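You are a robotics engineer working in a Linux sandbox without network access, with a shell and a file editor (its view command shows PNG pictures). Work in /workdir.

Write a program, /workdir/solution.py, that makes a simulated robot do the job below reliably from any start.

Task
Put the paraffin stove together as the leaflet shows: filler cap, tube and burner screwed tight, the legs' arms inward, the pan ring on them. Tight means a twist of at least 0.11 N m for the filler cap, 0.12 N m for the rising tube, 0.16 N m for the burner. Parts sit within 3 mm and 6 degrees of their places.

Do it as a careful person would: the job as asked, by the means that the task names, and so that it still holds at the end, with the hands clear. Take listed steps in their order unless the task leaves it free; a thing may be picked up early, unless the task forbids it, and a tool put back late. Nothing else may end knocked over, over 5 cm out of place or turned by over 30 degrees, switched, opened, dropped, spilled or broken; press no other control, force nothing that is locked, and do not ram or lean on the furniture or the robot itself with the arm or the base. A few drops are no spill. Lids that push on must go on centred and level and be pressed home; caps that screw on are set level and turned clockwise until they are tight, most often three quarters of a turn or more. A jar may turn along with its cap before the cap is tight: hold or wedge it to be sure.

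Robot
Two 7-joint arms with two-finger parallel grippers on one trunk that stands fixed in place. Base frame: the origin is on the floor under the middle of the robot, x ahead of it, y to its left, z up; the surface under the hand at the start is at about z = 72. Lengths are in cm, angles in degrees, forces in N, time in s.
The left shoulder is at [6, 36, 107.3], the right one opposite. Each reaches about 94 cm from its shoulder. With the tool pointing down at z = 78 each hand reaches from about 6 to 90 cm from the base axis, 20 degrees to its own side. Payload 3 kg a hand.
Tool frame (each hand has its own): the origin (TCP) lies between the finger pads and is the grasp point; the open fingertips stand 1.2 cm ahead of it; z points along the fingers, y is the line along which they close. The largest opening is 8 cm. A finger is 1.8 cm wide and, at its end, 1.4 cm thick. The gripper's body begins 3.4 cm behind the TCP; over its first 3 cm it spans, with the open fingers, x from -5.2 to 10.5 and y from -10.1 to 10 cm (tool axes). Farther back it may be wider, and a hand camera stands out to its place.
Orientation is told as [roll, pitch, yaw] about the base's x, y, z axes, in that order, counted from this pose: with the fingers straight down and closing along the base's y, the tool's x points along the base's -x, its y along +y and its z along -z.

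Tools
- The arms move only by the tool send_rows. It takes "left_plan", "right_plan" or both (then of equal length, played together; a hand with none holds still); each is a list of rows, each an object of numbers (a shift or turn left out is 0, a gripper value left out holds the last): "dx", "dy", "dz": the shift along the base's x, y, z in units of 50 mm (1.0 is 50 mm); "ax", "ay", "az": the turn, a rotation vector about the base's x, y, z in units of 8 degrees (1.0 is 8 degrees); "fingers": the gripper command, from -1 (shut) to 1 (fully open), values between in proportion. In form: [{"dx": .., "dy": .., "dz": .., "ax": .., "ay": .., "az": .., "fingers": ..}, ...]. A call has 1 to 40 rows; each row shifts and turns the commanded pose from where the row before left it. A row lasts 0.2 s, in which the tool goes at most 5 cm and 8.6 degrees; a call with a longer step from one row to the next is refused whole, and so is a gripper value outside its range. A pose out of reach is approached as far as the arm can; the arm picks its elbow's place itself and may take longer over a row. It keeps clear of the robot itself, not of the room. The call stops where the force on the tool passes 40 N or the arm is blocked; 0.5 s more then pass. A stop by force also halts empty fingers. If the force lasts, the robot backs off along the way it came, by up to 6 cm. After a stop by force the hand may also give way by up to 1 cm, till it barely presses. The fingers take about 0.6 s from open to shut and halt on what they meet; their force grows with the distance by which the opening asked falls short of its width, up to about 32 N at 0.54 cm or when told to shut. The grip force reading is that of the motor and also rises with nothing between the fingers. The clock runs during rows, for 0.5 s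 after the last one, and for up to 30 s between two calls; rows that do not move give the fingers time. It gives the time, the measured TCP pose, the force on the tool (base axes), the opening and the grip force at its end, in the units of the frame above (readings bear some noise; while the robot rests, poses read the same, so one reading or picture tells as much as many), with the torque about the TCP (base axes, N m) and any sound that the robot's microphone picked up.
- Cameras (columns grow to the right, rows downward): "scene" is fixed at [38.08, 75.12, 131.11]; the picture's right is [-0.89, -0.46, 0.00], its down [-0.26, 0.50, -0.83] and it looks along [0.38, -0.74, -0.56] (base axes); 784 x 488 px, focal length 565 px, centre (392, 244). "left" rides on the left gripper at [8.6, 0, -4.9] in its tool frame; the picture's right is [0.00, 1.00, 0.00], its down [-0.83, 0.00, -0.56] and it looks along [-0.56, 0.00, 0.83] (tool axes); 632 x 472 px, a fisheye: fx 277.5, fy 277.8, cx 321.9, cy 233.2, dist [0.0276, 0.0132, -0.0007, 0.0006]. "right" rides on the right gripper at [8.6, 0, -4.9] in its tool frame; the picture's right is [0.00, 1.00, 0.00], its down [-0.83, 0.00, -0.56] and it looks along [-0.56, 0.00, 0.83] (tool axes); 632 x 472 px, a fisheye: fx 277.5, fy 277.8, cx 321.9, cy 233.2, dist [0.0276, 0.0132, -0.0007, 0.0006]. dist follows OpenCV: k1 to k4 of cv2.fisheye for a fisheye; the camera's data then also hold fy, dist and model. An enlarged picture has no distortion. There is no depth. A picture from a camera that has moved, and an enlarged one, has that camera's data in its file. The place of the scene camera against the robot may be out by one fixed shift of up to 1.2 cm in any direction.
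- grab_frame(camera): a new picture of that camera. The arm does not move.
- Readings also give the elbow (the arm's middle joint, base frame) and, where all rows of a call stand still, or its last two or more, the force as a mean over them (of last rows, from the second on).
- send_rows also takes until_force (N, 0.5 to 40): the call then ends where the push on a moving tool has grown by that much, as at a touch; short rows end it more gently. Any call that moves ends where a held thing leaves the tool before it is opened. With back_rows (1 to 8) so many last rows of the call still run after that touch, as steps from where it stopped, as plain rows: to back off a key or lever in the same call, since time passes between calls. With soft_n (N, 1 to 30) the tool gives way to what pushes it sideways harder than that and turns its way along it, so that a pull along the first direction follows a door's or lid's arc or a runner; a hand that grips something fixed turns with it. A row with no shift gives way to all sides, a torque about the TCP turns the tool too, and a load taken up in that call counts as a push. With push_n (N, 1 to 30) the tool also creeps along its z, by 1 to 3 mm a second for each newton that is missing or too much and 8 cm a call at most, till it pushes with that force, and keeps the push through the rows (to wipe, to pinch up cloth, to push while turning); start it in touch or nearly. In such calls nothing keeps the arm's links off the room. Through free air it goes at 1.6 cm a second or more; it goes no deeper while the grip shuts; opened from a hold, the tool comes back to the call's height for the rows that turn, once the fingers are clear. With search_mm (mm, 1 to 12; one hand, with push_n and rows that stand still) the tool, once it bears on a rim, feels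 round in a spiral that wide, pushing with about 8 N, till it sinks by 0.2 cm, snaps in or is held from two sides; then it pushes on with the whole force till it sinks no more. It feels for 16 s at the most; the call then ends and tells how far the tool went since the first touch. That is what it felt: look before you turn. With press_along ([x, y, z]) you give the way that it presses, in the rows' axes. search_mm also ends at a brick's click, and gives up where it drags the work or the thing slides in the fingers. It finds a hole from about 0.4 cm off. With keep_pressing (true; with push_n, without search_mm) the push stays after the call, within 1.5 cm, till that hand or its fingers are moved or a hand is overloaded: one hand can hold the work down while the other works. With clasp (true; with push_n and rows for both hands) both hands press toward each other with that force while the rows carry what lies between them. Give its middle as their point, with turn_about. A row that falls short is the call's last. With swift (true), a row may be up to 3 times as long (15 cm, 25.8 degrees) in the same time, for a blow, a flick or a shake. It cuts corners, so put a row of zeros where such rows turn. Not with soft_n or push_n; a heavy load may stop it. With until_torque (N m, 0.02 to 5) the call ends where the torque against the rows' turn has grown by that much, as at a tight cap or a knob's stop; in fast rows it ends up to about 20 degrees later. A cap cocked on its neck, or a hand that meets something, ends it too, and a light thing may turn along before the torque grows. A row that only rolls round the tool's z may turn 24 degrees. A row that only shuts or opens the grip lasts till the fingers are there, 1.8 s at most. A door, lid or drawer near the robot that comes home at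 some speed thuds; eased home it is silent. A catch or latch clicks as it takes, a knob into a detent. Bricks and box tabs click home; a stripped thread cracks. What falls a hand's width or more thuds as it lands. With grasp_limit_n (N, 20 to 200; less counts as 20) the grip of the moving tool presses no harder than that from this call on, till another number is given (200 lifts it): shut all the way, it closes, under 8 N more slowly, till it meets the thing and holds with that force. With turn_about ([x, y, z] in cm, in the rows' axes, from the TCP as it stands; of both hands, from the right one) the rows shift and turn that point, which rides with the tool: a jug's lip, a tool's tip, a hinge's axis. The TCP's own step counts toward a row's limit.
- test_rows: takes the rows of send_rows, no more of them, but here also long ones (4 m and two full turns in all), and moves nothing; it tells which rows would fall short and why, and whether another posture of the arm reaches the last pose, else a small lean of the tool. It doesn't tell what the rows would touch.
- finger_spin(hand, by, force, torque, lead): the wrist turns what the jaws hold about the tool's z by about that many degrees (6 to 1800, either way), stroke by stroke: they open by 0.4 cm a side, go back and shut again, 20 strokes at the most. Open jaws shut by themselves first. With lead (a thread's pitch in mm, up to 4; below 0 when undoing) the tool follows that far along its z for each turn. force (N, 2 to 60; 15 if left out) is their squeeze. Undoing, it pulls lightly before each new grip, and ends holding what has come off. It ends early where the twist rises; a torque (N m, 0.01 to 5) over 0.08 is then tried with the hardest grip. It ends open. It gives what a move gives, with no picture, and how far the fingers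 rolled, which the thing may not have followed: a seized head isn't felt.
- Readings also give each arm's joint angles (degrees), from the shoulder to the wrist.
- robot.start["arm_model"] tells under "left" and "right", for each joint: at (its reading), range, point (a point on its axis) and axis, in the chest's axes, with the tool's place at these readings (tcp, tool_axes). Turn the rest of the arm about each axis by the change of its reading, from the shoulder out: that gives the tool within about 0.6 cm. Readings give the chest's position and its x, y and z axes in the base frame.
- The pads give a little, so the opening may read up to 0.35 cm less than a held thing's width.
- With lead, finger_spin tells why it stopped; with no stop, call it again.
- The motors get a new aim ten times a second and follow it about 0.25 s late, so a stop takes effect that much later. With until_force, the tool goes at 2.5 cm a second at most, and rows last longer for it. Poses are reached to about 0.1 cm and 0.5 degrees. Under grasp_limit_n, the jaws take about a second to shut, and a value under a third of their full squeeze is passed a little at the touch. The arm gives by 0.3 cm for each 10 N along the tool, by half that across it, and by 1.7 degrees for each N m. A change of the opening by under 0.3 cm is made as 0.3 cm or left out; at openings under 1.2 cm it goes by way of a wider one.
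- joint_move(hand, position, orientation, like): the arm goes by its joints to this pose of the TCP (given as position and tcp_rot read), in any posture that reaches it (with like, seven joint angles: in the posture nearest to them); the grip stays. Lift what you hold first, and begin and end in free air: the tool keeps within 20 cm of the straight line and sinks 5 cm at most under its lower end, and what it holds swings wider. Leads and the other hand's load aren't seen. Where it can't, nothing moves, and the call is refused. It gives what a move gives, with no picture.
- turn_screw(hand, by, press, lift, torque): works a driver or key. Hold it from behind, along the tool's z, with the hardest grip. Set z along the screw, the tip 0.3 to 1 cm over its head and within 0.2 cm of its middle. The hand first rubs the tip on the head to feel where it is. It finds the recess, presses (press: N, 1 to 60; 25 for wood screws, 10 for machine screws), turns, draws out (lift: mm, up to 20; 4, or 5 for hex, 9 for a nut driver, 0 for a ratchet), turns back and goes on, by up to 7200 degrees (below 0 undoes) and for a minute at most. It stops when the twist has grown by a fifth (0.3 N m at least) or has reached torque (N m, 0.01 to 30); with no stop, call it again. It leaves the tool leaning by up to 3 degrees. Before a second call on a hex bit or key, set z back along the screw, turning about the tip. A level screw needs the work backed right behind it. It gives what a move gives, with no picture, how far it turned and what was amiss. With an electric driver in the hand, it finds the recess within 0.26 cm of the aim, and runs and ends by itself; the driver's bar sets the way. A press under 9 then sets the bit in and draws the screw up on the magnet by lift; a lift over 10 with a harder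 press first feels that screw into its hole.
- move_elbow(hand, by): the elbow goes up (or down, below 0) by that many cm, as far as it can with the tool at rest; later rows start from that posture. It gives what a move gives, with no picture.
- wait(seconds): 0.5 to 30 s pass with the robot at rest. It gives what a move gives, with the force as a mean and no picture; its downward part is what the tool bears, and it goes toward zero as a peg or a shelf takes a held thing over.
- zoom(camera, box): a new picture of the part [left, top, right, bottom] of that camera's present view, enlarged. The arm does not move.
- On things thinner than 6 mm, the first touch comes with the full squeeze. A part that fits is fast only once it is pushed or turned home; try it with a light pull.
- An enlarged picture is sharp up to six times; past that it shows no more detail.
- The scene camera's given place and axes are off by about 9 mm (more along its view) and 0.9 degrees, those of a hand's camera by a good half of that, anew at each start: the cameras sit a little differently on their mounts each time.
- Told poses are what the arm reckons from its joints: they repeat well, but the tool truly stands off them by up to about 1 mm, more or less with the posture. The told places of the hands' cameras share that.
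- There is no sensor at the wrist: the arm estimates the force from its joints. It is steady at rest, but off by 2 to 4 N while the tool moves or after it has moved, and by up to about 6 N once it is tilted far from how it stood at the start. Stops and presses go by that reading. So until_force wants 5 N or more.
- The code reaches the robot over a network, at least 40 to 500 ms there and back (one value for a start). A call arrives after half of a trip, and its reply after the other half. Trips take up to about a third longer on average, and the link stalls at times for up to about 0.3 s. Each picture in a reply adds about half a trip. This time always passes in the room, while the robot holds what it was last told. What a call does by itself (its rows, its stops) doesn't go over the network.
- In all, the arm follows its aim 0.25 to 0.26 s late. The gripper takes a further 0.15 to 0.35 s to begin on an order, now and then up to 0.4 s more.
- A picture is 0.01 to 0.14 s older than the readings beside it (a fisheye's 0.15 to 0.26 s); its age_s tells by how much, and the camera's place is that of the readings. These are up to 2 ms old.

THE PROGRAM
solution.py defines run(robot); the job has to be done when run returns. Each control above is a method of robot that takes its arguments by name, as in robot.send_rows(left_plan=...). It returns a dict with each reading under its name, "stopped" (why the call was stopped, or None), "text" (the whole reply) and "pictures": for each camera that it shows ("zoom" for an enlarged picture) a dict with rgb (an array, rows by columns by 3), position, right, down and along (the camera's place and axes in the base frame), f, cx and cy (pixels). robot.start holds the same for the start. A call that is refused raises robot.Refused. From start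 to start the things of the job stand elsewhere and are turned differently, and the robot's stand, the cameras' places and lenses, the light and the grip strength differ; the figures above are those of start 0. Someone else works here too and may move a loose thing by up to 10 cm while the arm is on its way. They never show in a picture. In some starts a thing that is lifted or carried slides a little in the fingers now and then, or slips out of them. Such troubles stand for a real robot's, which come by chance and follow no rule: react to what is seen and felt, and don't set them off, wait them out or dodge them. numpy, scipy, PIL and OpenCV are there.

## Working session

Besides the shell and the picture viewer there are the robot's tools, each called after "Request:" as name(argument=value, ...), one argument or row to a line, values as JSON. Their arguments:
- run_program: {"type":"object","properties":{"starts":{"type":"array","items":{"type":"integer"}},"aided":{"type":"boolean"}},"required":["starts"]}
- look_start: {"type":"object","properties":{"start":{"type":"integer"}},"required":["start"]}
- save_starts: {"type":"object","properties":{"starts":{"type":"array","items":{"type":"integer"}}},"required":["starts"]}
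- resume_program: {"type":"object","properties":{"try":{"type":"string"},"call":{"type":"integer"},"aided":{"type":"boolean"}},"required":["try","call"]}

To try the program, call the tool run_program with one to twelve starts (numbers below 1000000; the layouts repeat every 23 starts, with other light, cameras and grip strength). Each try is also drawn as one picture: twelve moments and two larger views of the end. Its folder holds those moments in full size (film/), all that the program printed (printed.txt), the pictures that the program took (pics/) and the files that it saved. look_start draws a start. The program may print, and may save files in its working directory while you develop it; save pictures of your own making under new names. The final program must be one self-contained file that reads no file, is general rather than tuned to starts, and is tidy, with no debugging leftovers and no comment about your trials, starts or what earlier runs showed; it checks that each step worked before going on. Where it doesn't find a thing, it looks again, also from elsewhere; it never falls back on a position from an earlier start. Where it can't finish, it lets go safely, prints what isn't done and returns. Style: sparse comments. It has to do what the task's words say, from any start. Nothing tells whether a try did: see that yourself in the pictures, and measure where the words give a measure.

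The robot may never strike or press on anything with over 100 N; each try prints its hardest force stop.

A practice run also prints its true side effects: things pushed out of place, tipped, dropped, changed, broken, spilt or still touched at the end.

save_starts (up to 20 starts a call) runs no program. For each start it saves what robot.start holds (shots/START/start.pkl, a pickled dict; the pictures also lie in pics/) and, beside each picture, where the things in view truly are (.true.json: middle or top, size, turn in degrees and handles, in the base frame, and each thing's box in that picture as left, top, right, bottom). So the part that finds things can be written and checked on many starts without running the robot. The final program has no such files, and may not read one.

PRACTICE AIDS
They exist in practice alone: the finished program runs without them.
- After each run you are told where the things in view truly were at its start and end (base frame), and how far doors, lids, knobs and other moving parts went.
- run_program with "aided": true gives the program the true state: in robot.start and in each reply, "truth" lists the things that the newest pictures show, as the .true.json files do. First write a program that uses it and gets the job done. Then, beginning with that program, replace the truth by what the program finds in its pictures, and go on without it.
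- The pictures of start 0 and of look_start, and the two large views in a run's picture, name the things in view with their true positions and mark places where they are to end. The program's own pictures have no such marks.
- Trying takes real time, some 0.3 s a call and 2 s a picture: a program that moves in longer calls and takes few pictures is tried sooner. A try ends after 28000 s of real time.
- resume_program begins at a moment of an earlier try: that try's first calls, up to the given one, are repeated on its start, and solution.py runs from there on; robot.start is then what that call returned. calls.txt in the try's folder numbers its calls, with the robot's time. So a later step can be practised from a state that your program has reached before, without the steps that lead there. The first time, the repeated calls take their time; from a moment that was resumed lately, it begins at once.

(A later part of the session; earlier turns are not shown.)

Request:
resume_program(
  try="007_start7",
  call=32,
  aided=true,
)

```text
start 7: the program ran to its end; ended at 222 s after 62 calls; force stops 0; side effects: none; picture: runs/008_start7/film.png
truly, at the start (base frame, cm): stove tank middle [72.4, 8.8, 76.0], turned -27.0 degrees; stove leg middle [71.4, -7.9, 80.8], turned -78.0 degrees; stove leg middle [76.8, -6.7, 80.8], turned -78.0 degrees; stove leg middle [82.2, -5.6, 80.8], turned -78.0 degrees; pan ring middle [72.1, -25.9, 72.4], turned 118.0 degrees; spirit cup middle [69.2, 30.6, 72.6], turned 67.0 degrees; inner burner cap middle [58.9, 22.1, 72.6], turned 179.0 degrees; outer burner cap middle [81.1, 43.7, 72.9], turned -12.0 degrees; filler cap middle [72.4, 40.5, 72.7], turned 168.0 degrees; rising tube middle [76.5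, 27.4, 73.1], turned 82.0 degrees; burner middle [63.3, 39.7, 74.0], turned -34.0 degrees; leg holder middle [77.3, -8.1, 73.8], turned -78.0 degrees
truly, at the end (base frame, cm): stove tank middle [73.8, 0.8, 76.0], turned -127.0 degrees; stove leg middle [71.4, -7.9, 80.8], turned -78.0 degrees; stove leg middle [76.8, -6.7, 80.8], turned -78.0 degrees; stove leg middle [82.2, -5.6, 80.8], turned -78.0 degrees; pan ring middle [72.1, -25.9, 72.4], turned 118.0 degrees; spirit cup middle [69.2, 30.6, 72.6], turned 67.0 degrees; inner burner cap middle [58.9, 22.1, 72.6], turned 179.0 degrees; outer burner cap middle [81.1, 43.7, 72.9], turned -12.0 degrees; filler cap middle [70.1, 4.5, 79.9], turned 145.0 degrees; rising tube middle [76.5, 27.4, 73.1], turned 82.0 degrees; burner middle [63.3, 39.7, 74.0], turned -34.0 degrees; leg holder middle [77.3, -8.1, 73.8], turned -78.0 degrees; leaflet middle [105.4, 6.4, 85.3], turned -90.0 degrees; sheave middle [61.5, -56.5, 72.8], turned -90.0 degrees; middle plate middle [72.0, -59.3, 73.6], turned -90.0 degrees; sheave middle [61.5, -66.5, 72.8], turned -90.0 degrees
n
free 0.08 2 14.400000000000006 [-0.02, -0.22, 0.27] stopped in row 8 (left hand): the torque grew by the amount asked; the commanded pose is n
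free 0.08 6 120.0 [0.1, -0.26, -0.08] None
free 0.12 2 1.7000000000000028 [-0.08, 0.16, 0.21] stopped in row 3 (left hand): the torque grew by the amount asked; the commanded pose is n
free 0.12 6 2.200000000000003 [-0.17, 0.05, 0.12] stopped in row 2 (left hand): the torque grew by the amount asked; the commanded pose is n
0.1 turned 27.6 z 80.73 T [0.03, -0.13, 0.14] F [-0.4, 0.6, 1.0] 2.1 tank [72.4, 8.8, 76.0] -30.0 tilt 0 cap z 79.9 rel -65.0 ['stopped in row 10 (left hand): the torque grew by the amount asked; th']
   released tank [72.4, 8.8, 76.0] -30.0 tilt 0 cap z 79.9 rel -65.0
0.15 turned 3.3 z 80.73 T [0.12, -0.03, 0.15] F [-0.8, -0.1, 2.6] 2.06 tank [72.5, 8.7, 76.0] -30.0 tilt 0 cap z 79.9 rel -67.0 ['stopped in row 3 (left hand): the torque grew by the amount asked; the']
   released tank [72.5, 8.7, 76.0] -30.0 tilt 0 cap z 79.9 rel -67.0
0.2 turned 10.2 z 80.73 T [0.04, 0.05, 0.02] F [-1.6, -0.9, 1.9] 2.06 tank [72.4, 8.7, 76.0] -30.0 tilt 0 cap z 79.9 rel -76.0 ['stopped in row 5 (left hand): the torque grew by the amount asked; the']
   released tank [72.4, 8.7, 76.0] -30.0 tilt 0 cap z 79.9 rel -76.0
0.25 turned 2.7 z 80.71 T [-0.15, -0.34, 0.36] F [-2.6, 0.7, 0.9] 2.06 tank [72.3, 8.8, 76.0] -28.0 tilt 0 cap z 79.9 rel -82.0 ['stopped in row 3 (left hand): the torque grew by the amount asked; the']
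   released tank [72.3, 8.8, 76.0] -28.0 tilt 0 cap z 79.9 rel -82.0
0.3 turned 18.4 z 80.59 T [-0.25, -0.24, 0.07] F [-1.0, 0.1, 2.1] 2.08 tank [73.0, 8.3, 76.0] -36.0 tilt 0 cap z 79.9 rel -88.0 ['stopped in row 7 (left hand): the torque grew by the amount asked; the']
   released tank [73.0, 8.3, 76.0] -36.0 tilt 0 cap z 79.9 rel -88.0
0.4 turned 89.6 z 80.41 T [-0.22, 0.1, 0.41] F [-0.9, 2.6, 12.5] 2.06 tank [74.8, 4.1, 76.0] -89.0 tilt 0 cap z 79.9 rel -88.0 []
   released tank [74.8, 4.1, 76.0] -89.0 tilt 0 cap z 79.9 rel -88.0
0.5 turned 27.6 z 79.86 T [0.07, 0.11, 0.05] F [-1.3, 0.4, 2.6] 2.16 tank [74.3, 3.4, 76.0] -99.0 tilt 0 cap z 79.9 rel -88.0 ['stopped in row 11 (left hand): the torque grew by the amount asked; th']
   released tank [74.4, 3.3, 76.0] -99.0 tilt 0 cap z 79.9 rel -88.0
0.7 turned 89.0 z 80.41 T [-0.24, -0.34, 0.41] F [-0.7, 3.8, 13.9] 2.06 tank [73.8, 0.8, 76.0] -127.0 tilt 0 cap z 79.9 rel -88.0 []
   released tank [73.8, 0.8, 76.0] -127.0 tilt 0 cap z 79.9 rel -88.0
```

```bash
cd /workdir/runs/008_start7; cat printed.txt | cut -c1-260
```

```text
tank [72.4, 8.8, 76.0] -30.0 tilt 0 cap z 79.9 rel -37.0
free 0.05 2 2.5999999999999943 [0.02, -0.18, 0.13] stopped in row 3 (left hand): the torque grew by the amount asked; the commanded pose is n
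free 0.05 6 0.7000000000000028 [0.13, -0.06, 0.11] stopped in row 2 (left hand): the torque grew by the amount asked; the commanded pose is n
free 0.08 2 14.400000000000006 [-0.02, -0.22, 0.27] stopped in row 8 (left hand): the torque grew by the amount asked; the commanded pose is n
free 0.08 6 120.0 [0.1, -0.26, -0.08] None
free 0.12 2 1.7000000000000028 [-0.08, 0.16, 0.21] stopped in row 3 (left hand): the torque grew by the amount asked; the commanded pose is n
free 0.12 6 2.200000000000003 [-0.17, 0.05, 0.12] stopped in row 2 (left hand): the torque grew by the amount asked; the commanded pose is n
0.1 turned 27.6 z 80.73 T [0.03, -0.13, 0.14] F [-0.4, 0.6, 1.0] 2.1 tank [72.4, 8.8, 76.0] -30.0 tilt 0 cap z 79.9 rel -65.0 ['stopped in row 10 (left hand): the torque grew by the amount asked; th']
   released tank [72.4, 8.8, 76.0] -30.0 tilt 0 cap z 79.9 rel -65.0
0.15 turned 3.3 z 80.73 T [0.12, -0.03, 0.15] F [-0.8, -0.1, 2.6] 2.06 tank [72.5, 8.7, 76.0] -30.0 tilt 0 cap z 79.9 rel -67.0 ['stopped in row 3 (left hand): the torque grew by the amount asked; the']
   released tank [72.5, 8.7, 76.0] -30.0 tilt 0 cap z 79.9 rel -67.0
0.2 turned 10.2 z 80.73 T [0.04, 0.05, 0.02] F [-1.6, -0.9, 1.9] 2.06 tank [72.4, 8.7, 76.0] -30.0 tilt 0 cap z 79.9 rel -76.0 ['stopped in row 5 (left hand): the torque grew by the amount asked; the']
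   released tank [72.4, 8.7, 76.0] -30.0 tilt 0 cap z 79.9 rel -76.0
0.25 turned 2.7 z 80.71 T [-0.15, -0.34, 0.36] F [-2.6, 0.7, 0.9] 2.06 tank [72.3, 8.8, 76.0] -28.0 tilt 0 cap z 79.9 rel -82.0 ['stopped in row 3 (left hand): the torque grew by the amount asked; the']
   released tank [72.3, 8.8, 76.0] -28.0 tilt 0 cap z 79.9 rel -82.0
0.3 turned 18.4 z 80.59 T [-0.25, -0.24, 0.07] F [-1.0, 0.1, 2.1] 2.08 tank [73.0, 8.3, 76.0] -36.0 tilt 0 cap z 79.9 rel -88.0 ['stopped in row 7 (left hand): the torque grew by the amount asked; the']
   released tank [73.0, 8.3, 76.0] -36.0 tilt 0 cap z 79.9 rel -88.0
0.4 turned 89.6 z 80.41 T [-0.22, 0.1, 0.41] F [-0.9, 2.6, 12.5] 2.06 tank [74.8, 4.1, 76.0] -89.0 tilt 0 cap z 79.9 rel -88.0 []
   released tank [74.8, 4.1, 76.0] -89.0 tilt 0 cap z 79.9 rel -88.0
0.5 turned 27.6 z 79.86 T [0.07, 0.11, 0.05] F [-1.3, 0.4, 2.6] 2.16 tank [74.3, 3.4, 76.0] -99.0 tilt 0 cap z 79.9 rel -88.0 ['stopped in row 11 (left hand): the torque grew by the amount asked; th']
   released tank [74.4, 3.3, 76.0] -99.0 tilt 0 cap z 79.9 rel -88.0
0.7 turned 89.0 z 80.41 T [-0.24, -0.34, 0.41] F [-0.7, 3.8, 13.9] 2.06 tank [73.8, 0.8, 76.0] -127.0 tilt 0 cap z 79.9 rel -88.0 []
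   released tank [73.8, 0.8, 76.0] -127.0 tilt 0 cap z 79.9 rel -88.0
```

```bash
cd /workdir; ls; ls dev; wc -l dev/*.py; cat dev/p0_head.py dev/p1_vision.py
```

```text
dev
pics
runs
shots
solution.py
start0
ba.py
dbg.py
devtools.py
dims_f.py
dims_l.py
dims_p.py
dims_p2.py
dims_t.py
e1.py
e2.py
e3.py
e4.py
e5.py
lib0.py
mont.py
p0_head.py
p1_vision.py
p2_models.py
p3_arm.py
tri.py
   50 dev/ba.py
   28 dev/dbg.py
   55 dev/devtools.py
   13 dev/dims_f.py
   24 dev/dims_l.py
   22 dev/dims_p.py
   16 dev/dims_p2.py
   33 dev/dims_t.py
   13 dev/e1.py
   29 dev/e2.py
   37 dev/e3.py
   32 dev/e4.py
   18 dev/e5.py
   63 dev/lib0.py
   14 dev/mont.py
   63 dev/p0_head.py
  221 dev/p1_vision.py
   58 dev/p2_models.py
  147 dev/p3_arm.py
   15 dev/tri.py
  951 total
"""Assembles the paraffin stove in the order of its leaflet. Lengths in cm, angles in degrees."""
import itertools

import cv2
import numpy as np
from scipy import ndimage
from scipy.spatial import cKDTree
from scipy.spatial.transform import Rotation

EX, EY, EZ = np.eye(3)
DOWN = np.diag([-1.0, 1.0, -1.0])
TABLE = 72.0


def rot(vector):
    return Rotation.from_rotvec(np.asarray(vector, float), degrees=True).as_matrix()


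def rotvec(R):
    return Rotation.from_matrix(R[..., :3, :3]).as_rotvec(degrees=True)


def pose(p=(0, 0, 0), R=np.eye(3)):
    T = np.eye(4)
    T[:3, :3], T[:3, 3] = R, p
    return T


def flat(x, y, z, yaw=0.0):
    return pose((x, y, z), rot(EZ * yaw))


def apply(T, P):
    return np.asarray(P, float) @ T[:3, :3].T + T[:3, 3]


def shifted(T, d):
    return pose(T[:3, 3] + d, T[:3, :3])


def nudged(T, twist):
    return pose(T[:3, 3] + twist[:3], rot(twist[3:]) @ T[:3, :3])


inv, norm = np.linalg.inv, np.linalg.norm


def unit(v):
    return v / np.maximum(norm(v, axis=-1, keepdims=True), 1e-12)


def heading(v):
    return np.degrees(np.arctan2(v[1], v[0]))


def angle(a, b):
    return np.degrees(np.arccos(np.clip(unit(a) @ unit(b), -1, 1)))


def wrap(a, period=360.0):
    return (a + period / 2) % period - period / 2


# ---------------------------------------------------------------- pictures and edge fitting

class View:
    """A picture with its camera's pose T (columns: right, down, along)."""

    def __init__(self, picture, T):
        self.picture, self.T = picture, T
        self.eye = T[:3, 3]
        self.rgb = picture["rgb"]
        self.f = np.array([picture["f"], picture.get("fy", picture["f"])])
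        self.centre = np.array([picture["cx"], picture["cy"]]) - 0.5
        self.dist = picture["dist"] if picture.get("model") == "fisheye" else None
        self.smooth = cv2.GaussianBlur(self.rgb.astype(np.float32), (0, 0), 0.7)

    def project(self, P):
        q = (P - self.eye) @ self.T[:3, :3]
        if self.dist is None:
            return self.centre + self.f * q[..., :2] / np.maximum(q[..., 2:], 0.1)
        r = np.maximum(norm(q[..., :2], axis=-1, keepdims=True), 1e-9)
        t = np.arctan2(r, q[..., 2:])
        k1, k2, k3, k4 = self.dist
        t2 = t * t
        return self.centre + self.f * q[..., :2] / r * t * (1 + t2 * (k1 + t2 * (k2 + t2 * (k3 + t2 * k4))))

    def inside(self, uv, margin=3):
        h, w = self.rgb.shape[:2]
        ok = (uv[..., 0] > margin) & (uv[..., 0] < w - 1 - margin) & (uv[..., 1] > margin) & (uv[..., 1] < h - 1 - margin)
        if self.dist is not None:
            ok &= norm(uv - self.centre, axis=-1) < 305
        return ok

    def sample(self, uv):
        uv = uv.astype(np.float32)
        return cv2.remap(self.smooth, uv[..., 0], uv[..., 1], cv2.INTER_LINEAR, borderMode=cv2.BORDER_REPLICATE)

    def scale(self, P):
        """Pixels per cm at P."""
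        return self.f[0] / norm(P - self.eye)


class Mesh:
    """Solids as (vertices, faces); its creases and outline are the edges that a picture shows."""

    def __init__(self, *solids, wires=()):
        vertices, triangles, edges = [], [], []
        for V, faces in solids:
            base, sides = len(vertices), {}
            vertices += list(V)
            for face in faces:
                Q = V[list(face)]
                n = unit(np.cross(Q, np.roll(Q, -1, 0)).sum(0))
                triangles += [(base + face[0], base + a, base + b) for a, b in zip(face[1:], face[2:])]
                for a, b in zip(face, face[1:] + face[:1]):
                    sides.setdefault((min(a, b), max(a, b)), []).append(n)
            edges += [(base + a, base + b, n[0], n[-1]) for (a, b), n in sides.items()]
        for a, b in wires:
            edges.append((len(vertices), len(vertices) + 1, np.zeros(3), np.zeros(3)))
            vertices += [a, b]
        self.V = np.array(vertices, float)
        self.triangles = np.array(triangles, int).reshape(-1, 3)
        self.a, self.b, self.n0, self.n1 = (np.array(column) for column in zip(*edges))
        self.wire = ~self.n0.any(1)
        self.crease = (self.n0 * self.n1).sum(1) < np.cos(np.radians(33))

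    def faces_at(self, T):
        return apply(T, self.V)[self.triangles]

    def edge_points(self, T, view, blockers=(), gap=7.0):
        """Evenly spaced visible edge points, as vertex pairs and the fractions between them."""
        eye = apply(inv(T), view.eye)
        sight = eye - self.V[self.a]
        front0, front1 = (self.n0 * sight).sum(1) > 0, (self.n1 * sight).sum(1) > 0
        shown = np.flatnonzero((front0 != front1) | (self.crease & front0) | self.wire)
        V = apply(T, self.V)
        uv = view.project(V)
        length = np.minimum(norm(uv[self.a[shown]] - uv[self.b[shown]], axis=1), 900)
        ends = np.cumsum(length)
        at = np.arange(gap / 2, ends[-1], gap)
        k = np.searchsorted(ends, at)
        s = 1 - (ends[k] - at) / length[k]
        a, b, outline = self.a[shown[k]], self.b[shown[k]], (front0 != front1)[shown[k]] | self.wire[shown[k]]
        P = V[a] + s[:, None] * (V[b] - V[a])
        ok = view.inside(view.project(P)) & ((P - view.eye) @ view.T[:3, 2] > 1)
        ok[ok] = ~hidden(P[ok], view.eye, np.concatenate([V[self.triangles], *blockers]))
        return a[ok], b[ok], s[ok], outline[ok]


def hidden(P, eye, triangles):
    A = triangles - eye
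    normal = np.cross(A[:, 1] - A[:, 0], A[:, 2] - A[:, 0])
    front = (normal * A[:, 0]).sum(1) < -1e-9
    A, normal, D = A[front], normal[front], P - eye
    hit = np.ones((len(P), len(A)), bool)
    for i in range(3):
        hit &= D @ np.cross(A[:, i], A[:, (i + 1) % 3]).T <= 1e-9
    rows, cols = np.nonzero(hit)
    t = (normal[cols] * A[cols, 0]).sum(1) / np.minimum((normal[cols] * D[rows]).sum(1), -1e-12)
    out = np.zeros(len(P), bool)
    out[rows[(1 - t) * norm(D[rows], axis=1) > 0.04]] = True
    return out


def lathe(profile, sides=48, T=np.eye(4)):
    """Solid of revolution from (radius, height) pairs, counter-clockwise in that plane."""
    phi = (np.arange(sides) + 0.5) * 2 * np.pi / sides
    V, rings = [], []
    for r, z in profile:
        rings.append([len(V) + (i if r else 0) for i in range(sides)])
        V += [(r * np.cos(p), r * np.sin(p), z) for p in (phi if r else phi[:1])]
    if profile[0] == profile[-1]:
        rings[-1] = rings[0]
    faces = [list(dict.fromkeys([lo[i - 1], lo[i], hi[i], hi[i - 1]]))
             for lo, hi in zip(rings, rings[1:]) for i in range(sides)]
    return apply(T, V), faces


def stack(rectangles, T=np.eye(4)):
    """Solid through rectangles (half x, half y, height), closed at both ends."""
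    V = [(sx * x, sy * y, z) for x, y, z in rectangles for sx, sy in ((1, 1), (-1, 1), (-1, -1), (1, -1))]
    top = len(V) - 4
    faces = [[k + (i + 3) % 4, k + i, k + 4 + i, k + 4 + (i + 3) % 4] for k in range(0, top, 4) for i in range(4)]
    return apply(T, V), faces + [[3, 2, 1, 0], [top, top + 1, top + 2, top + 3]]


def box(low, high):
    low, high = np.array(low, float), np.array(high, float)
    x, y, z = (high - low) / 2
    return stack([(x, y, -z), (x, y, z)], pose((low + high) / 2))


def sheet(outline, half):
    """Flat part from its (x, z) outline, counter-clockwise, all of it in sight of its first corner."""
    n = len(outline)
    V = np.array([(x, y, z) for y in (-half, half) for x, z in outline])
    faces = [[i, (i - 1) % n, n + (i - 1) % n, n + i] for i in range(n)]
    return V, faces + [list(range(n)), [n] + list(range(2 * n - 1, n, -1))]


class Probe:
    """Edge strength of a picture along the normals of a mesh's edge points."""

    def __init__(self, mesh, T, view, reach, blockers=()):
        self.view, self.reach = view, reach
        gap = np.clip(0.1 * view.scale(T[:3, 3]), 3.0, 7.0)
        self.a, self.b, self.s, self.outline = mesh.edge_points(T, view, blockers, gap)
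        V = apply(T, mesh.V)
        self.P = self.points(V)
        self.uv = view.project(self.P)
        along = unit(view.project(self.P + 0.02 * unit(V[self.b] - V[self.a])) - self.uv)
        self.normal = along[:, ::-1] * (1, -1)
        self.steps = np.arange(-reach, reach + 1.0)
        self.slope = np.zeros((len(self.P), len(self.steps)))
        if len(self.P):
            line = self.uv[:, None] + self.normal[:, None] * np.arange(-reach - 1, reach + 2.0)[:, None]
            colour = sum(view.sample(line + k * along[:, None]) for k in (-2.4, -1.2, 0, 1.2, 2.4)) / 5
            self.slope = norm(colour[:, 2:] - colour[:, :-2], axis=2) / 2

    def points(self, V):
        return V[self.a] + self.s[:, None] * (V[self.b] - V[self.a])

    def offsets(self, P):
        return ((self.view.project(P) - self.uv) * self.normal).sum(-1)

    def jacobian(self, origin):
        arm = self.P - origin
        moves = [np.broadcast_to(e, arm.shape) for e in np.eye(3)] + [np.cross(e, arm) * np.pi / 180 for e in np.eye(3)]
        return np.stack([self.offsets(self.P + 0.01 * m) / 0.01 for m in moves], 1)

    def peaks(self):
        """Strength (0 to 1) and exact place of each local maximum."""
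        g = self.slope
        left, right = np.roll(g, 1, 1), np.roll(g, -1, 1)
        top = (g >= left) & (g > right)
        top[:, [0, -1]] = False
        place = self.steps + np.where(top, 0.5 * (right - left) / np.maximum(2 * g - left - right, 1e-6), 0)
        return top * g * g / (g * g + 9.0), place


def fit(mesh, T, views, spread, blockers=(), search=0.0):
    """Moves a mesh onto the edges in the views. spread is the doubt in x, y, z and the three turns;
    search (cm) first tries shifts that wide. Returns the pose and the share of edges that match."""
    spread = np.maximum(np.array(spread, float), 1e-4)
    scale = max(view.scale(T[:3, 3]) for view in views)

    def probes(reach):
        found = [Probe(mesh, T, view, reach, blockers) for view in views]
        J = np.concatenate([p.jacobian(T[:3, 3]) for p in found])
        strength, place = (np.concatenate(c) for c in zip(*(p.peaks() for p in found)))
        return J, strength, place

    if search:
        reach = int(search * scale * 1.3) + 6
        J, strength, _ = probes(reach)
        if len(J) < 12:
            return T, 0.0
        step = max(search / 14, 1.5 / scale)
        field = ndimage.gaussian_filter1d(strength, max(1.0, 0.6 * step * scale), axis=1)
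        weak = np.linalg.eigh((J[:, :3] * spread[:3]).T @ (J[:, :3] * spread[:3]))[1]
        axes = [unit(spread[:3] * weak[:, i]) for i in (2, 1, 0)]
        ticks = np.arange(-search, search + 1e-6, step)
        depths = np.linspace(-search, search, 7) if spread[:3].min() > 0.1 else [0.0]
        shifts = np.array(list(itertools.product(ticks, ticks, depths))) @ np.array(axes)
        index = np.clip(np.rint(shifts @ J[:, :3].T).astype(int) + reach, 0, 2 * reach)
        T = shifted(T, shifts[field[np.arange(len(J)), index].sum(1).argmax()])
    moved = np.zeros(6)
    for widths in ((7, 5, 4), (4, 3, 2.2), (2.2, 1.5, 1.2), (1.2, 1.0, 1.0)):
        J, strength, place = probes(int(2.5 * widths[0]) + 3)
        if len(J) < 12:
            return T, 0.0
        delta, rows = np.zeros(6), np.arange(len(J))
        for width in np.repeat(widths, 2):
            miss = place - (J @ delta)[:, None]
            pull = strength * np.exp(-0.5 * (miss / width) ** 2)
            best = pull.argmax(1)
            w = pull[rows, best] / (2.0 * width) ** 2
            delta = np.linalg.solve((J.T * w) @ J + np.diag(spread ** -2),
                                    (J.T * w) @ place[rows, best] - moved * spread ** -2)
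        T, moved = nudged(T, delta), moved + delta
    return T, float((strength * np.exp(-0.5 * (miss / 1.5) ** 2)).max(1).mean())
```

```bash
cd /workdir; cat dev/p2_models.py dev/p3_arm.py dev/dbg.py
```

```text
# ---------------------------------------------------------------- shapes of the things

SOCKET_RADIUS, SOCKET_FLOOR, SOCKET_TOP, SOCKET_ANGLES = 7.04, 2.0, 5.0, (90, 210, 330)
FILLER_AT = (0.0, -4.3)


def tank_mesh():
    dome = [(4.58 + 1.61 * np.cos(t), 4.31 + 1.76 * np.sin(t)) for t in np.linspace(0, 1.4, 7)]
    pump = [(0, 0), (0.9, 0), (0.9, 1.25), (1.04, 1.25), (1.04, 2.06), (0.2, 2.06), (0.2, 3.2), (0.9, 3.34), (0.9, 3.55), (0, 3.8)]
    socket = [(0.83, 0.53, 0), (0.85, 0.55, SOCKET_TOP), (0.72, 0.42, SOCKET_TOP), (0.57, 0.27, 4.7)]
    return Mesh(
        lathe([(0, 1.26), (6.18, 1.26)] + dome + [(0, 6.5)]),
        lathe([(0, 6), (1.2, 6), (1.2, 7.0), (0.385, 7.0), (0.385, 7.85), (0.29, 8.0), (0, 8.0)], 24),
        lathe([(0, 5.3), (1.1, 5.3), (1.1, 7.2), (0.48, 7.2), (0.48, 7.92), (0.4, 8.1), (0, 8.1)], 24, pose((*FILLER_AT, 0))),
        lathe(pump, 20, flat(0, 0, 0, 30) @ pose((5.6, 0, 4.65), rot((0, 68, 0)))),
        *[stack(socket, flat(0, 0, 0, a) @ pose((SOCKET_RADIUS, 0, 0))) for a in SOCKET_ANGLES])


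def pad_edges(opening):
    lines = []
    for side in (1, -1):
        for ends in (((0.741, 0.15, 1.083), (0.741, 0.85, 1.083)), ((0.865, 0.954, 0.85), (0.865, 0.954, -0.45)),
                     ((0.78, 0.811, -0.584), (-0.72, 0.811, -0.584)), ((-0.807, 0.12, -0.584), (-0.807, 0.75, -0.584))):
            lines.append([(x, side * (opening / 2 + y), z) for x, y, z in ends])
    return Mesh(wires=lines)


def finger_faces(opening):
    """Slightly oversized fingers and palm, as what hides things from the hand's camera."""
    solids = [box((-2.2, -10.2, -10), (2.2, 10.2, -3.3))]
    for side in (1, -1):
        for low, high in (((-0.95, -0.04, -0.66), (0.95, 1.6, 1.3)), ((-1.0, 0.75, -1.6), (1.0, 2.4, -0.5)),
                          ((-1.1, 1.2, -3.4), (1.1, 2.9, -1.5))):
            y = sorted(side * (opening / 2 + v) for v in (low[1], high[1]))
            solids.append(box((low[0], y[0], low[2]), (high[0], y[1], high[2])))
    return Mesh(*solids).faces_at(np.eye(4))


PROFILES = {
    "filler cap": (12, [(0, 1.0), (0.52, 1.0), (0.52, 0), (1.1, 0), (1.1, 1.2), (0.8, 1.4), (0, 1.4)]),
    "rising tube": (12, [(0, 1.2), (0.43, 1.2), (0.43, 0.08), (0.52, 0), (1.1, 0), (1.1, 2.2), (0.75, 2.4), (0.75, 3.2),
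                         (0.9, 3.2), (0.9, 3.4), (0.385, 3.4), (0.385, 4.5), (0.29, 4.7), (0, 4.7)]),
    "spirit cup": (48, [(0.45, 0), (2.0, 0), (2.2, 0.2), (2.2, 1.2), (2.05, 1.2), (2.05, 0.4), (1.9, 0.25), (0.45, 0.25), (0.45, 0)]),
    "burner": (48, [(0, 1.2), (0.43, 1.2), (0.43, 0), (1.3, 0), (1.3, 1.6), (2.1, 2.1), (2.1, 3.2), (0.8, 3.2), (0.8, 3.85),
                    (0.65, 4.0), (0, 4.0)]),
    "inner cap": (48, [(0, 1.0), (0.9, 1.0), (0.9, 0), (1.25, 0), (1.25, 1.15), (1.1, 1.3), (0, 1.3)]),
    "outer cap": (48, [(0, 1.5), (1.4, 1.5), (1.4, 0), (1.8, 0), (1.8, 1.55), (1.4, 1.8), (0, 1.8)]),
    "pan ring": (96, [(4.8, 0), (6.1, 0), (6.1, 0.9), (4.8, 0.9), (4.8, 0)]),
}
MESHES = {name: Mesh(lathe(profile, sides)) for name, (sides, profile) in PROFILES.items()}
MESHES["tank"] = tank_mesh()
LEG = sheet([(-0.5, 14.1), (-0.5, 0), (0.5, 0), (0.5, 16), (-0.1, 16), (-0.5, 15.5), (-0.5, 15.2), (-3.4, 15.2), (-3.4, 14.7)], 0.2)
MESHES["leg"] = Mesh(LEG)
SLOTS = [pose((0, y, 0.8)) for y in (-5.5, 0, 5.5)]
MESHES["holder"] = Mesh(box((-3, -8, 0), (3, 8, 0.8)),
                        *[stack([(1.4, 1.1, 0), (1.4, 1.1, 2.8), (0.68, 0.38, 2.8), (0.57, 0.27, 2.5)], T) for T in SLOTS])


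# ---------------------------------------------------------------- one arm

SHOULDERS = {"left": np.array([6.0, 36.0, 107.3]), "right": np.array([6.0, -36.0, 107.3])}
ROLL_RANGE = {"left": (-195.0, 105.0), "right": (-105.0, 195.0)}
FULL_REACH = 71.9


def wrist(side, p, z):
    """Distance from the shoulder to the wrist, and the way from the tool's axis to the wrist."""
    to_shoulder = SHOULDERS[side] - (p - 20.7 * z)
    way = unit(to_shoulder - (to_shoulder @ z) * z)
    return norm(to_shoulder - 8.8 * way), way


def roll_of(side, T):
    """The last joint's angle, roughly, counted anticlockwise from above."""
    z, way = T[:3, 2], wrist(side, T[:3, 3], T[:3, 2])[1]
    middle = np.mean(ROLL_RANGE[side])
    return middle + wrap(np.degrees(np.arctan2(-np.cross(way, T[:3, 0]) @ z, way @ T[:3, 0])) - middle)


def with_roll(side, p, z, roll):
    x = rot(-z * roll) @ wrist(side, p, z)[1]
    return pose(p, np.column_stack([x, np.cross(z, x), z]))


class Arm:
    def __init__(self, robot, side, readings):
        self.robot, self.side, self.readings = robot, side, readings
        self.aim = self.T
        picture = self.call("grab_frame", camera=side)["pictures"][side]
        self.mount = inv(self.T) @ pose(picture["position"], Rotation.from_matrix(
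            np.column_stack([picture["right"], picture["down"], picture["along"]])).as_matrix())
        self.lens = View(picture, np.eye(4))

    def reading(self, name):
        return np.array(self.readings[f"{self.side}_{name}"], float)

    @property
    def T(self):
        return pose(self.reading("position"), Rotation.from_euler("xyz", self.reading("tcp_rot"), degrees=True).as_matrix() @ DOWN)

    @property
    def opening(self):
        return float(self.reading("opening"))

    def call(self, name, **arguments):
        reply = getattr(self.robot, name)(**arguments)
        self.readings.update(reply)
        return reply

    def rows(self, poses, opening=None):
        rows, last = [], self.aim
        for T in poses:
            step = np.r_[(T[:3, 3] - last[:3, 3]) / 5, rotvec(T[:3, :3] @ last[:3, :3].T) / 8]
            rows.append(dict(zip(("dx", "dy", "dz", "ax", "ay", "az"), map(float, step))))
            last = T
        if opening is not None:
            rows[0]["fingers"] = float(np.clip(opening / 4 - 1, -1, 1))
        return rows

    def follow(self, poses, opening=None, **options):
        """Sends the tool through the poses; returns why it stopped early, if it did."""
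        for i in range(0, len(poses), 40):
            part = poses[i:i + 40]
            stopped = self.call("send_rows", **{f"{self.side}_plan": self.rows(part, opening)}, **options)["stopped"]
            off = inv(part[-1]) @ self.T
            self.aim = self.T if stopped or norm(off[:3, 3]) > 1.0 or norm(rotvec(off)) > 4 else part[-1]
            if stopped:
                return stopped
        return None

    def between(self, A, B, step=4.0, turn=7.5):
        """Poses from A to B on a straight line, the last joint keeping within its range."""
        rolls = roll_of(self.side, A), roll_of(self.side, B)

        def at(s):
            p = A[:3, 3] + s * (B[:3, 3] - A[:3, 3])
            return with_roll(self.side, p, unit(A[:3, 2] + s * (B[:3, 2] - A[:3, 2])), rolls[0] + s * (rolls[1] - rolls[0]))

        def straight(s):
            return nudged(A, s * np.r_[B[:3, 3] - A[:3, 3], rotvec(B[:3, :3] @ A[:3, :3].T)])

        if abs(rolls[1] - rolls[0]) < 60:
            at = straight
        count = max(1, int(np.ceil(norm(B[:3, 3] - A[:3, 3]) / step)))
        while True:
            poses = [at(s) for s in np.linspace(0, 1, count + 1)]
            widest = max(norm(rotvec(P[:3, :3] @ Q[:3, :3].T)) for P, Q in zip(poses, poses[1:]))
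            if widest <= turn:
                return poses[1:]
            count = max(count + 1, int(count * widest / turn))

    def go(self, *targets, opening=None, step=4.0, turn=7.5, **options):
        poses = []
        for T in targets:
            poses += self.between(poses[-1] if poses else self.aim, T, step, turn)
        return self.follow(poses, opening, **options)

    def grip(self, opening, **options):
        self.follow([self.aim], opening, **options)

    def frame(self):
        return View(self.call("grab_frame", camera=self.side)["pictures"][self.side], self.T @ self.mount)

    def look(self, point, radius):
        """An enlarged picture of a ball around a point in the base frame."""
        camera = self.T @ self.mount
        q = apply(inv(camera), point)
        u, v = self.lens.project(q) + 0.5
        half = float(np.clip(self.lens.f[0] * np.arcsin(min(radius / norm(q), 0.8)), 53, 200))
        u, v = float(np.clip(u, half, 632 - half)), float(np.clip(v, half, 472 - half))
        reply = self.call("zoom", camera=self.side, box=[u - half, v - half, u + half, v + half])
        return View(reply["pictures"]["zoom"], camera)

    def blockers(self):
        return apply(self.T, finger_faces(self.opening))

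    def calibrate(self):
        """Finds the camera's true seat on the hand from its view of the open finger pads."""
        T, half = self.T, self.opening / 2
        self.mount = pose(-pad_shift(View(self.frame().picture, self.mount), half)) @ self.mount
        views = [self.look(apply(T, (0, side * (half + 0.5), 0.2)), 1.9) for side in (1, -1)]
        pads, doubt = pad_edges(self.opening), (1, 1, 1, 1.5, 1.5, 1.5)
        found, score = fit(pads, fit(pads, T, views, doubt, search=0.3)[0], views, doubt)
        if score > 0.7:
            self.mount = inv(found) @ T @ self.mount
        return score


def pad_shift(view, half):
    """Where the dark pads seem to be in the tool's frame, to a millimetre or so."""
    along, across = (-0.4, 0, 0.4, 0.8), (-0.6, 0, 0.6)
    dark = [(0.865, y, z) for y in (0.45, 0.83) for z in along] + [(x, y, -0.584) for x in across for y in (0.2, 0.68)]
    light = ([(0.865, 1.1, z) for z in along] + [(x, 0.96, -0.6) for x in across]
             + [(0.85, y, 1.28) for y in (0.3, 0.7)] + [(-1.1, y, -0.584) for y in (0.2, 0.6)])
    P = np.array([(x, side * (half + y), z) for x, y, z in dark + light for side in (1, -1)])
    sign = np.repeat([-1 / len(dark)] * len(dark) + [1 / len(light)] * len(light), 2)
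    level = 0.45 * np.median(view.smooth[100:400, 100:530])
    best = np.zeros(3)
    for ticks in (np.arange(-2.1, 2.11, 0.14), np.arange(-0.2, 0.21, 0.04)):
        shifts = best + np.array(list(itertools.product(ticks, repeat=3)))
        grey = view.sample(view.project(shifts[:, None] + P)).mean(-1)
        best = shifts[(np.tanh(2.5 * (grey / level - 1)) @ sign).argmax()]
    return best


import pickle
from PIL import Image
np.set_printoptions(precision=3,suppress=True,linewidth=170)
def save(name,view,arm=None,items=(),blockers=()):
    d=dict(view.picture); d['T']=view.T
    if arm is not None: d['tool']=arm.T; d['opening']=arm.opening
    d['items']=[(n,T) for n,T in items]
    pickle.dump(d,open(name+'.pkl','wb'))
    im=view.rgb.copy()
    for n,T in items:
        p=Probe(MESHES[n],T,view,3,blockers)
        if len(p.P):
            st,pl=p.peaks(); q=(st*np.exp(-.5*(pl/1.5)**2)).max(1)
            for uv,s in zip(p.uv,q): cv2.circle(im,tuple(np.rint(uv*16).astype(int)),14,(0,255,0) if s>.4 else (255,0,0),-1,cv2.LINE_AA,4)
    Image.fromarray(im).save(name+'.png')
def show(a,tag=''):
    L=a.readings; h=a.side
    print(tag,'t',L['time_s'],'p',L[h+'_position'],'rot',L[h+'_tcp_rot'],'F',L[h+'_force'],'T',L[h+'_ft_torque'],'open',L[h+'_opening'],'gf',L[h+'_grasp_force'],'q7',L[h+'_joint angles'][6])
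def extra(reply):
    return [l for l in reply['text'].split('\n') if not l.startswith(('left_','right_','chest','time_s'))]
def truth(readings,name): return [t for t in readings['truth'] if t['name']==name]
def tank_truth(t):
    T=flat(t['centre'][0],t['centre'][1],72,t['yaw']); return T@pose((-.64,-.85,0))
def view_pose(P,dist,elev,az):
    R=rot(EZ*az)@rot(EY*-(90-elev-34.2))@DOWN
    d=rot(EZ*az)@np.array([np.cos(np.radians(elev)),0,-np.sin(np.radians(elev))])
    return pose(np.array(P)-dist*d-R@np.array([8.6,0,-4.9]),R)
def down(p,yaw=0): return pose(p,rot(EZ*yaw)@DOWN)
```

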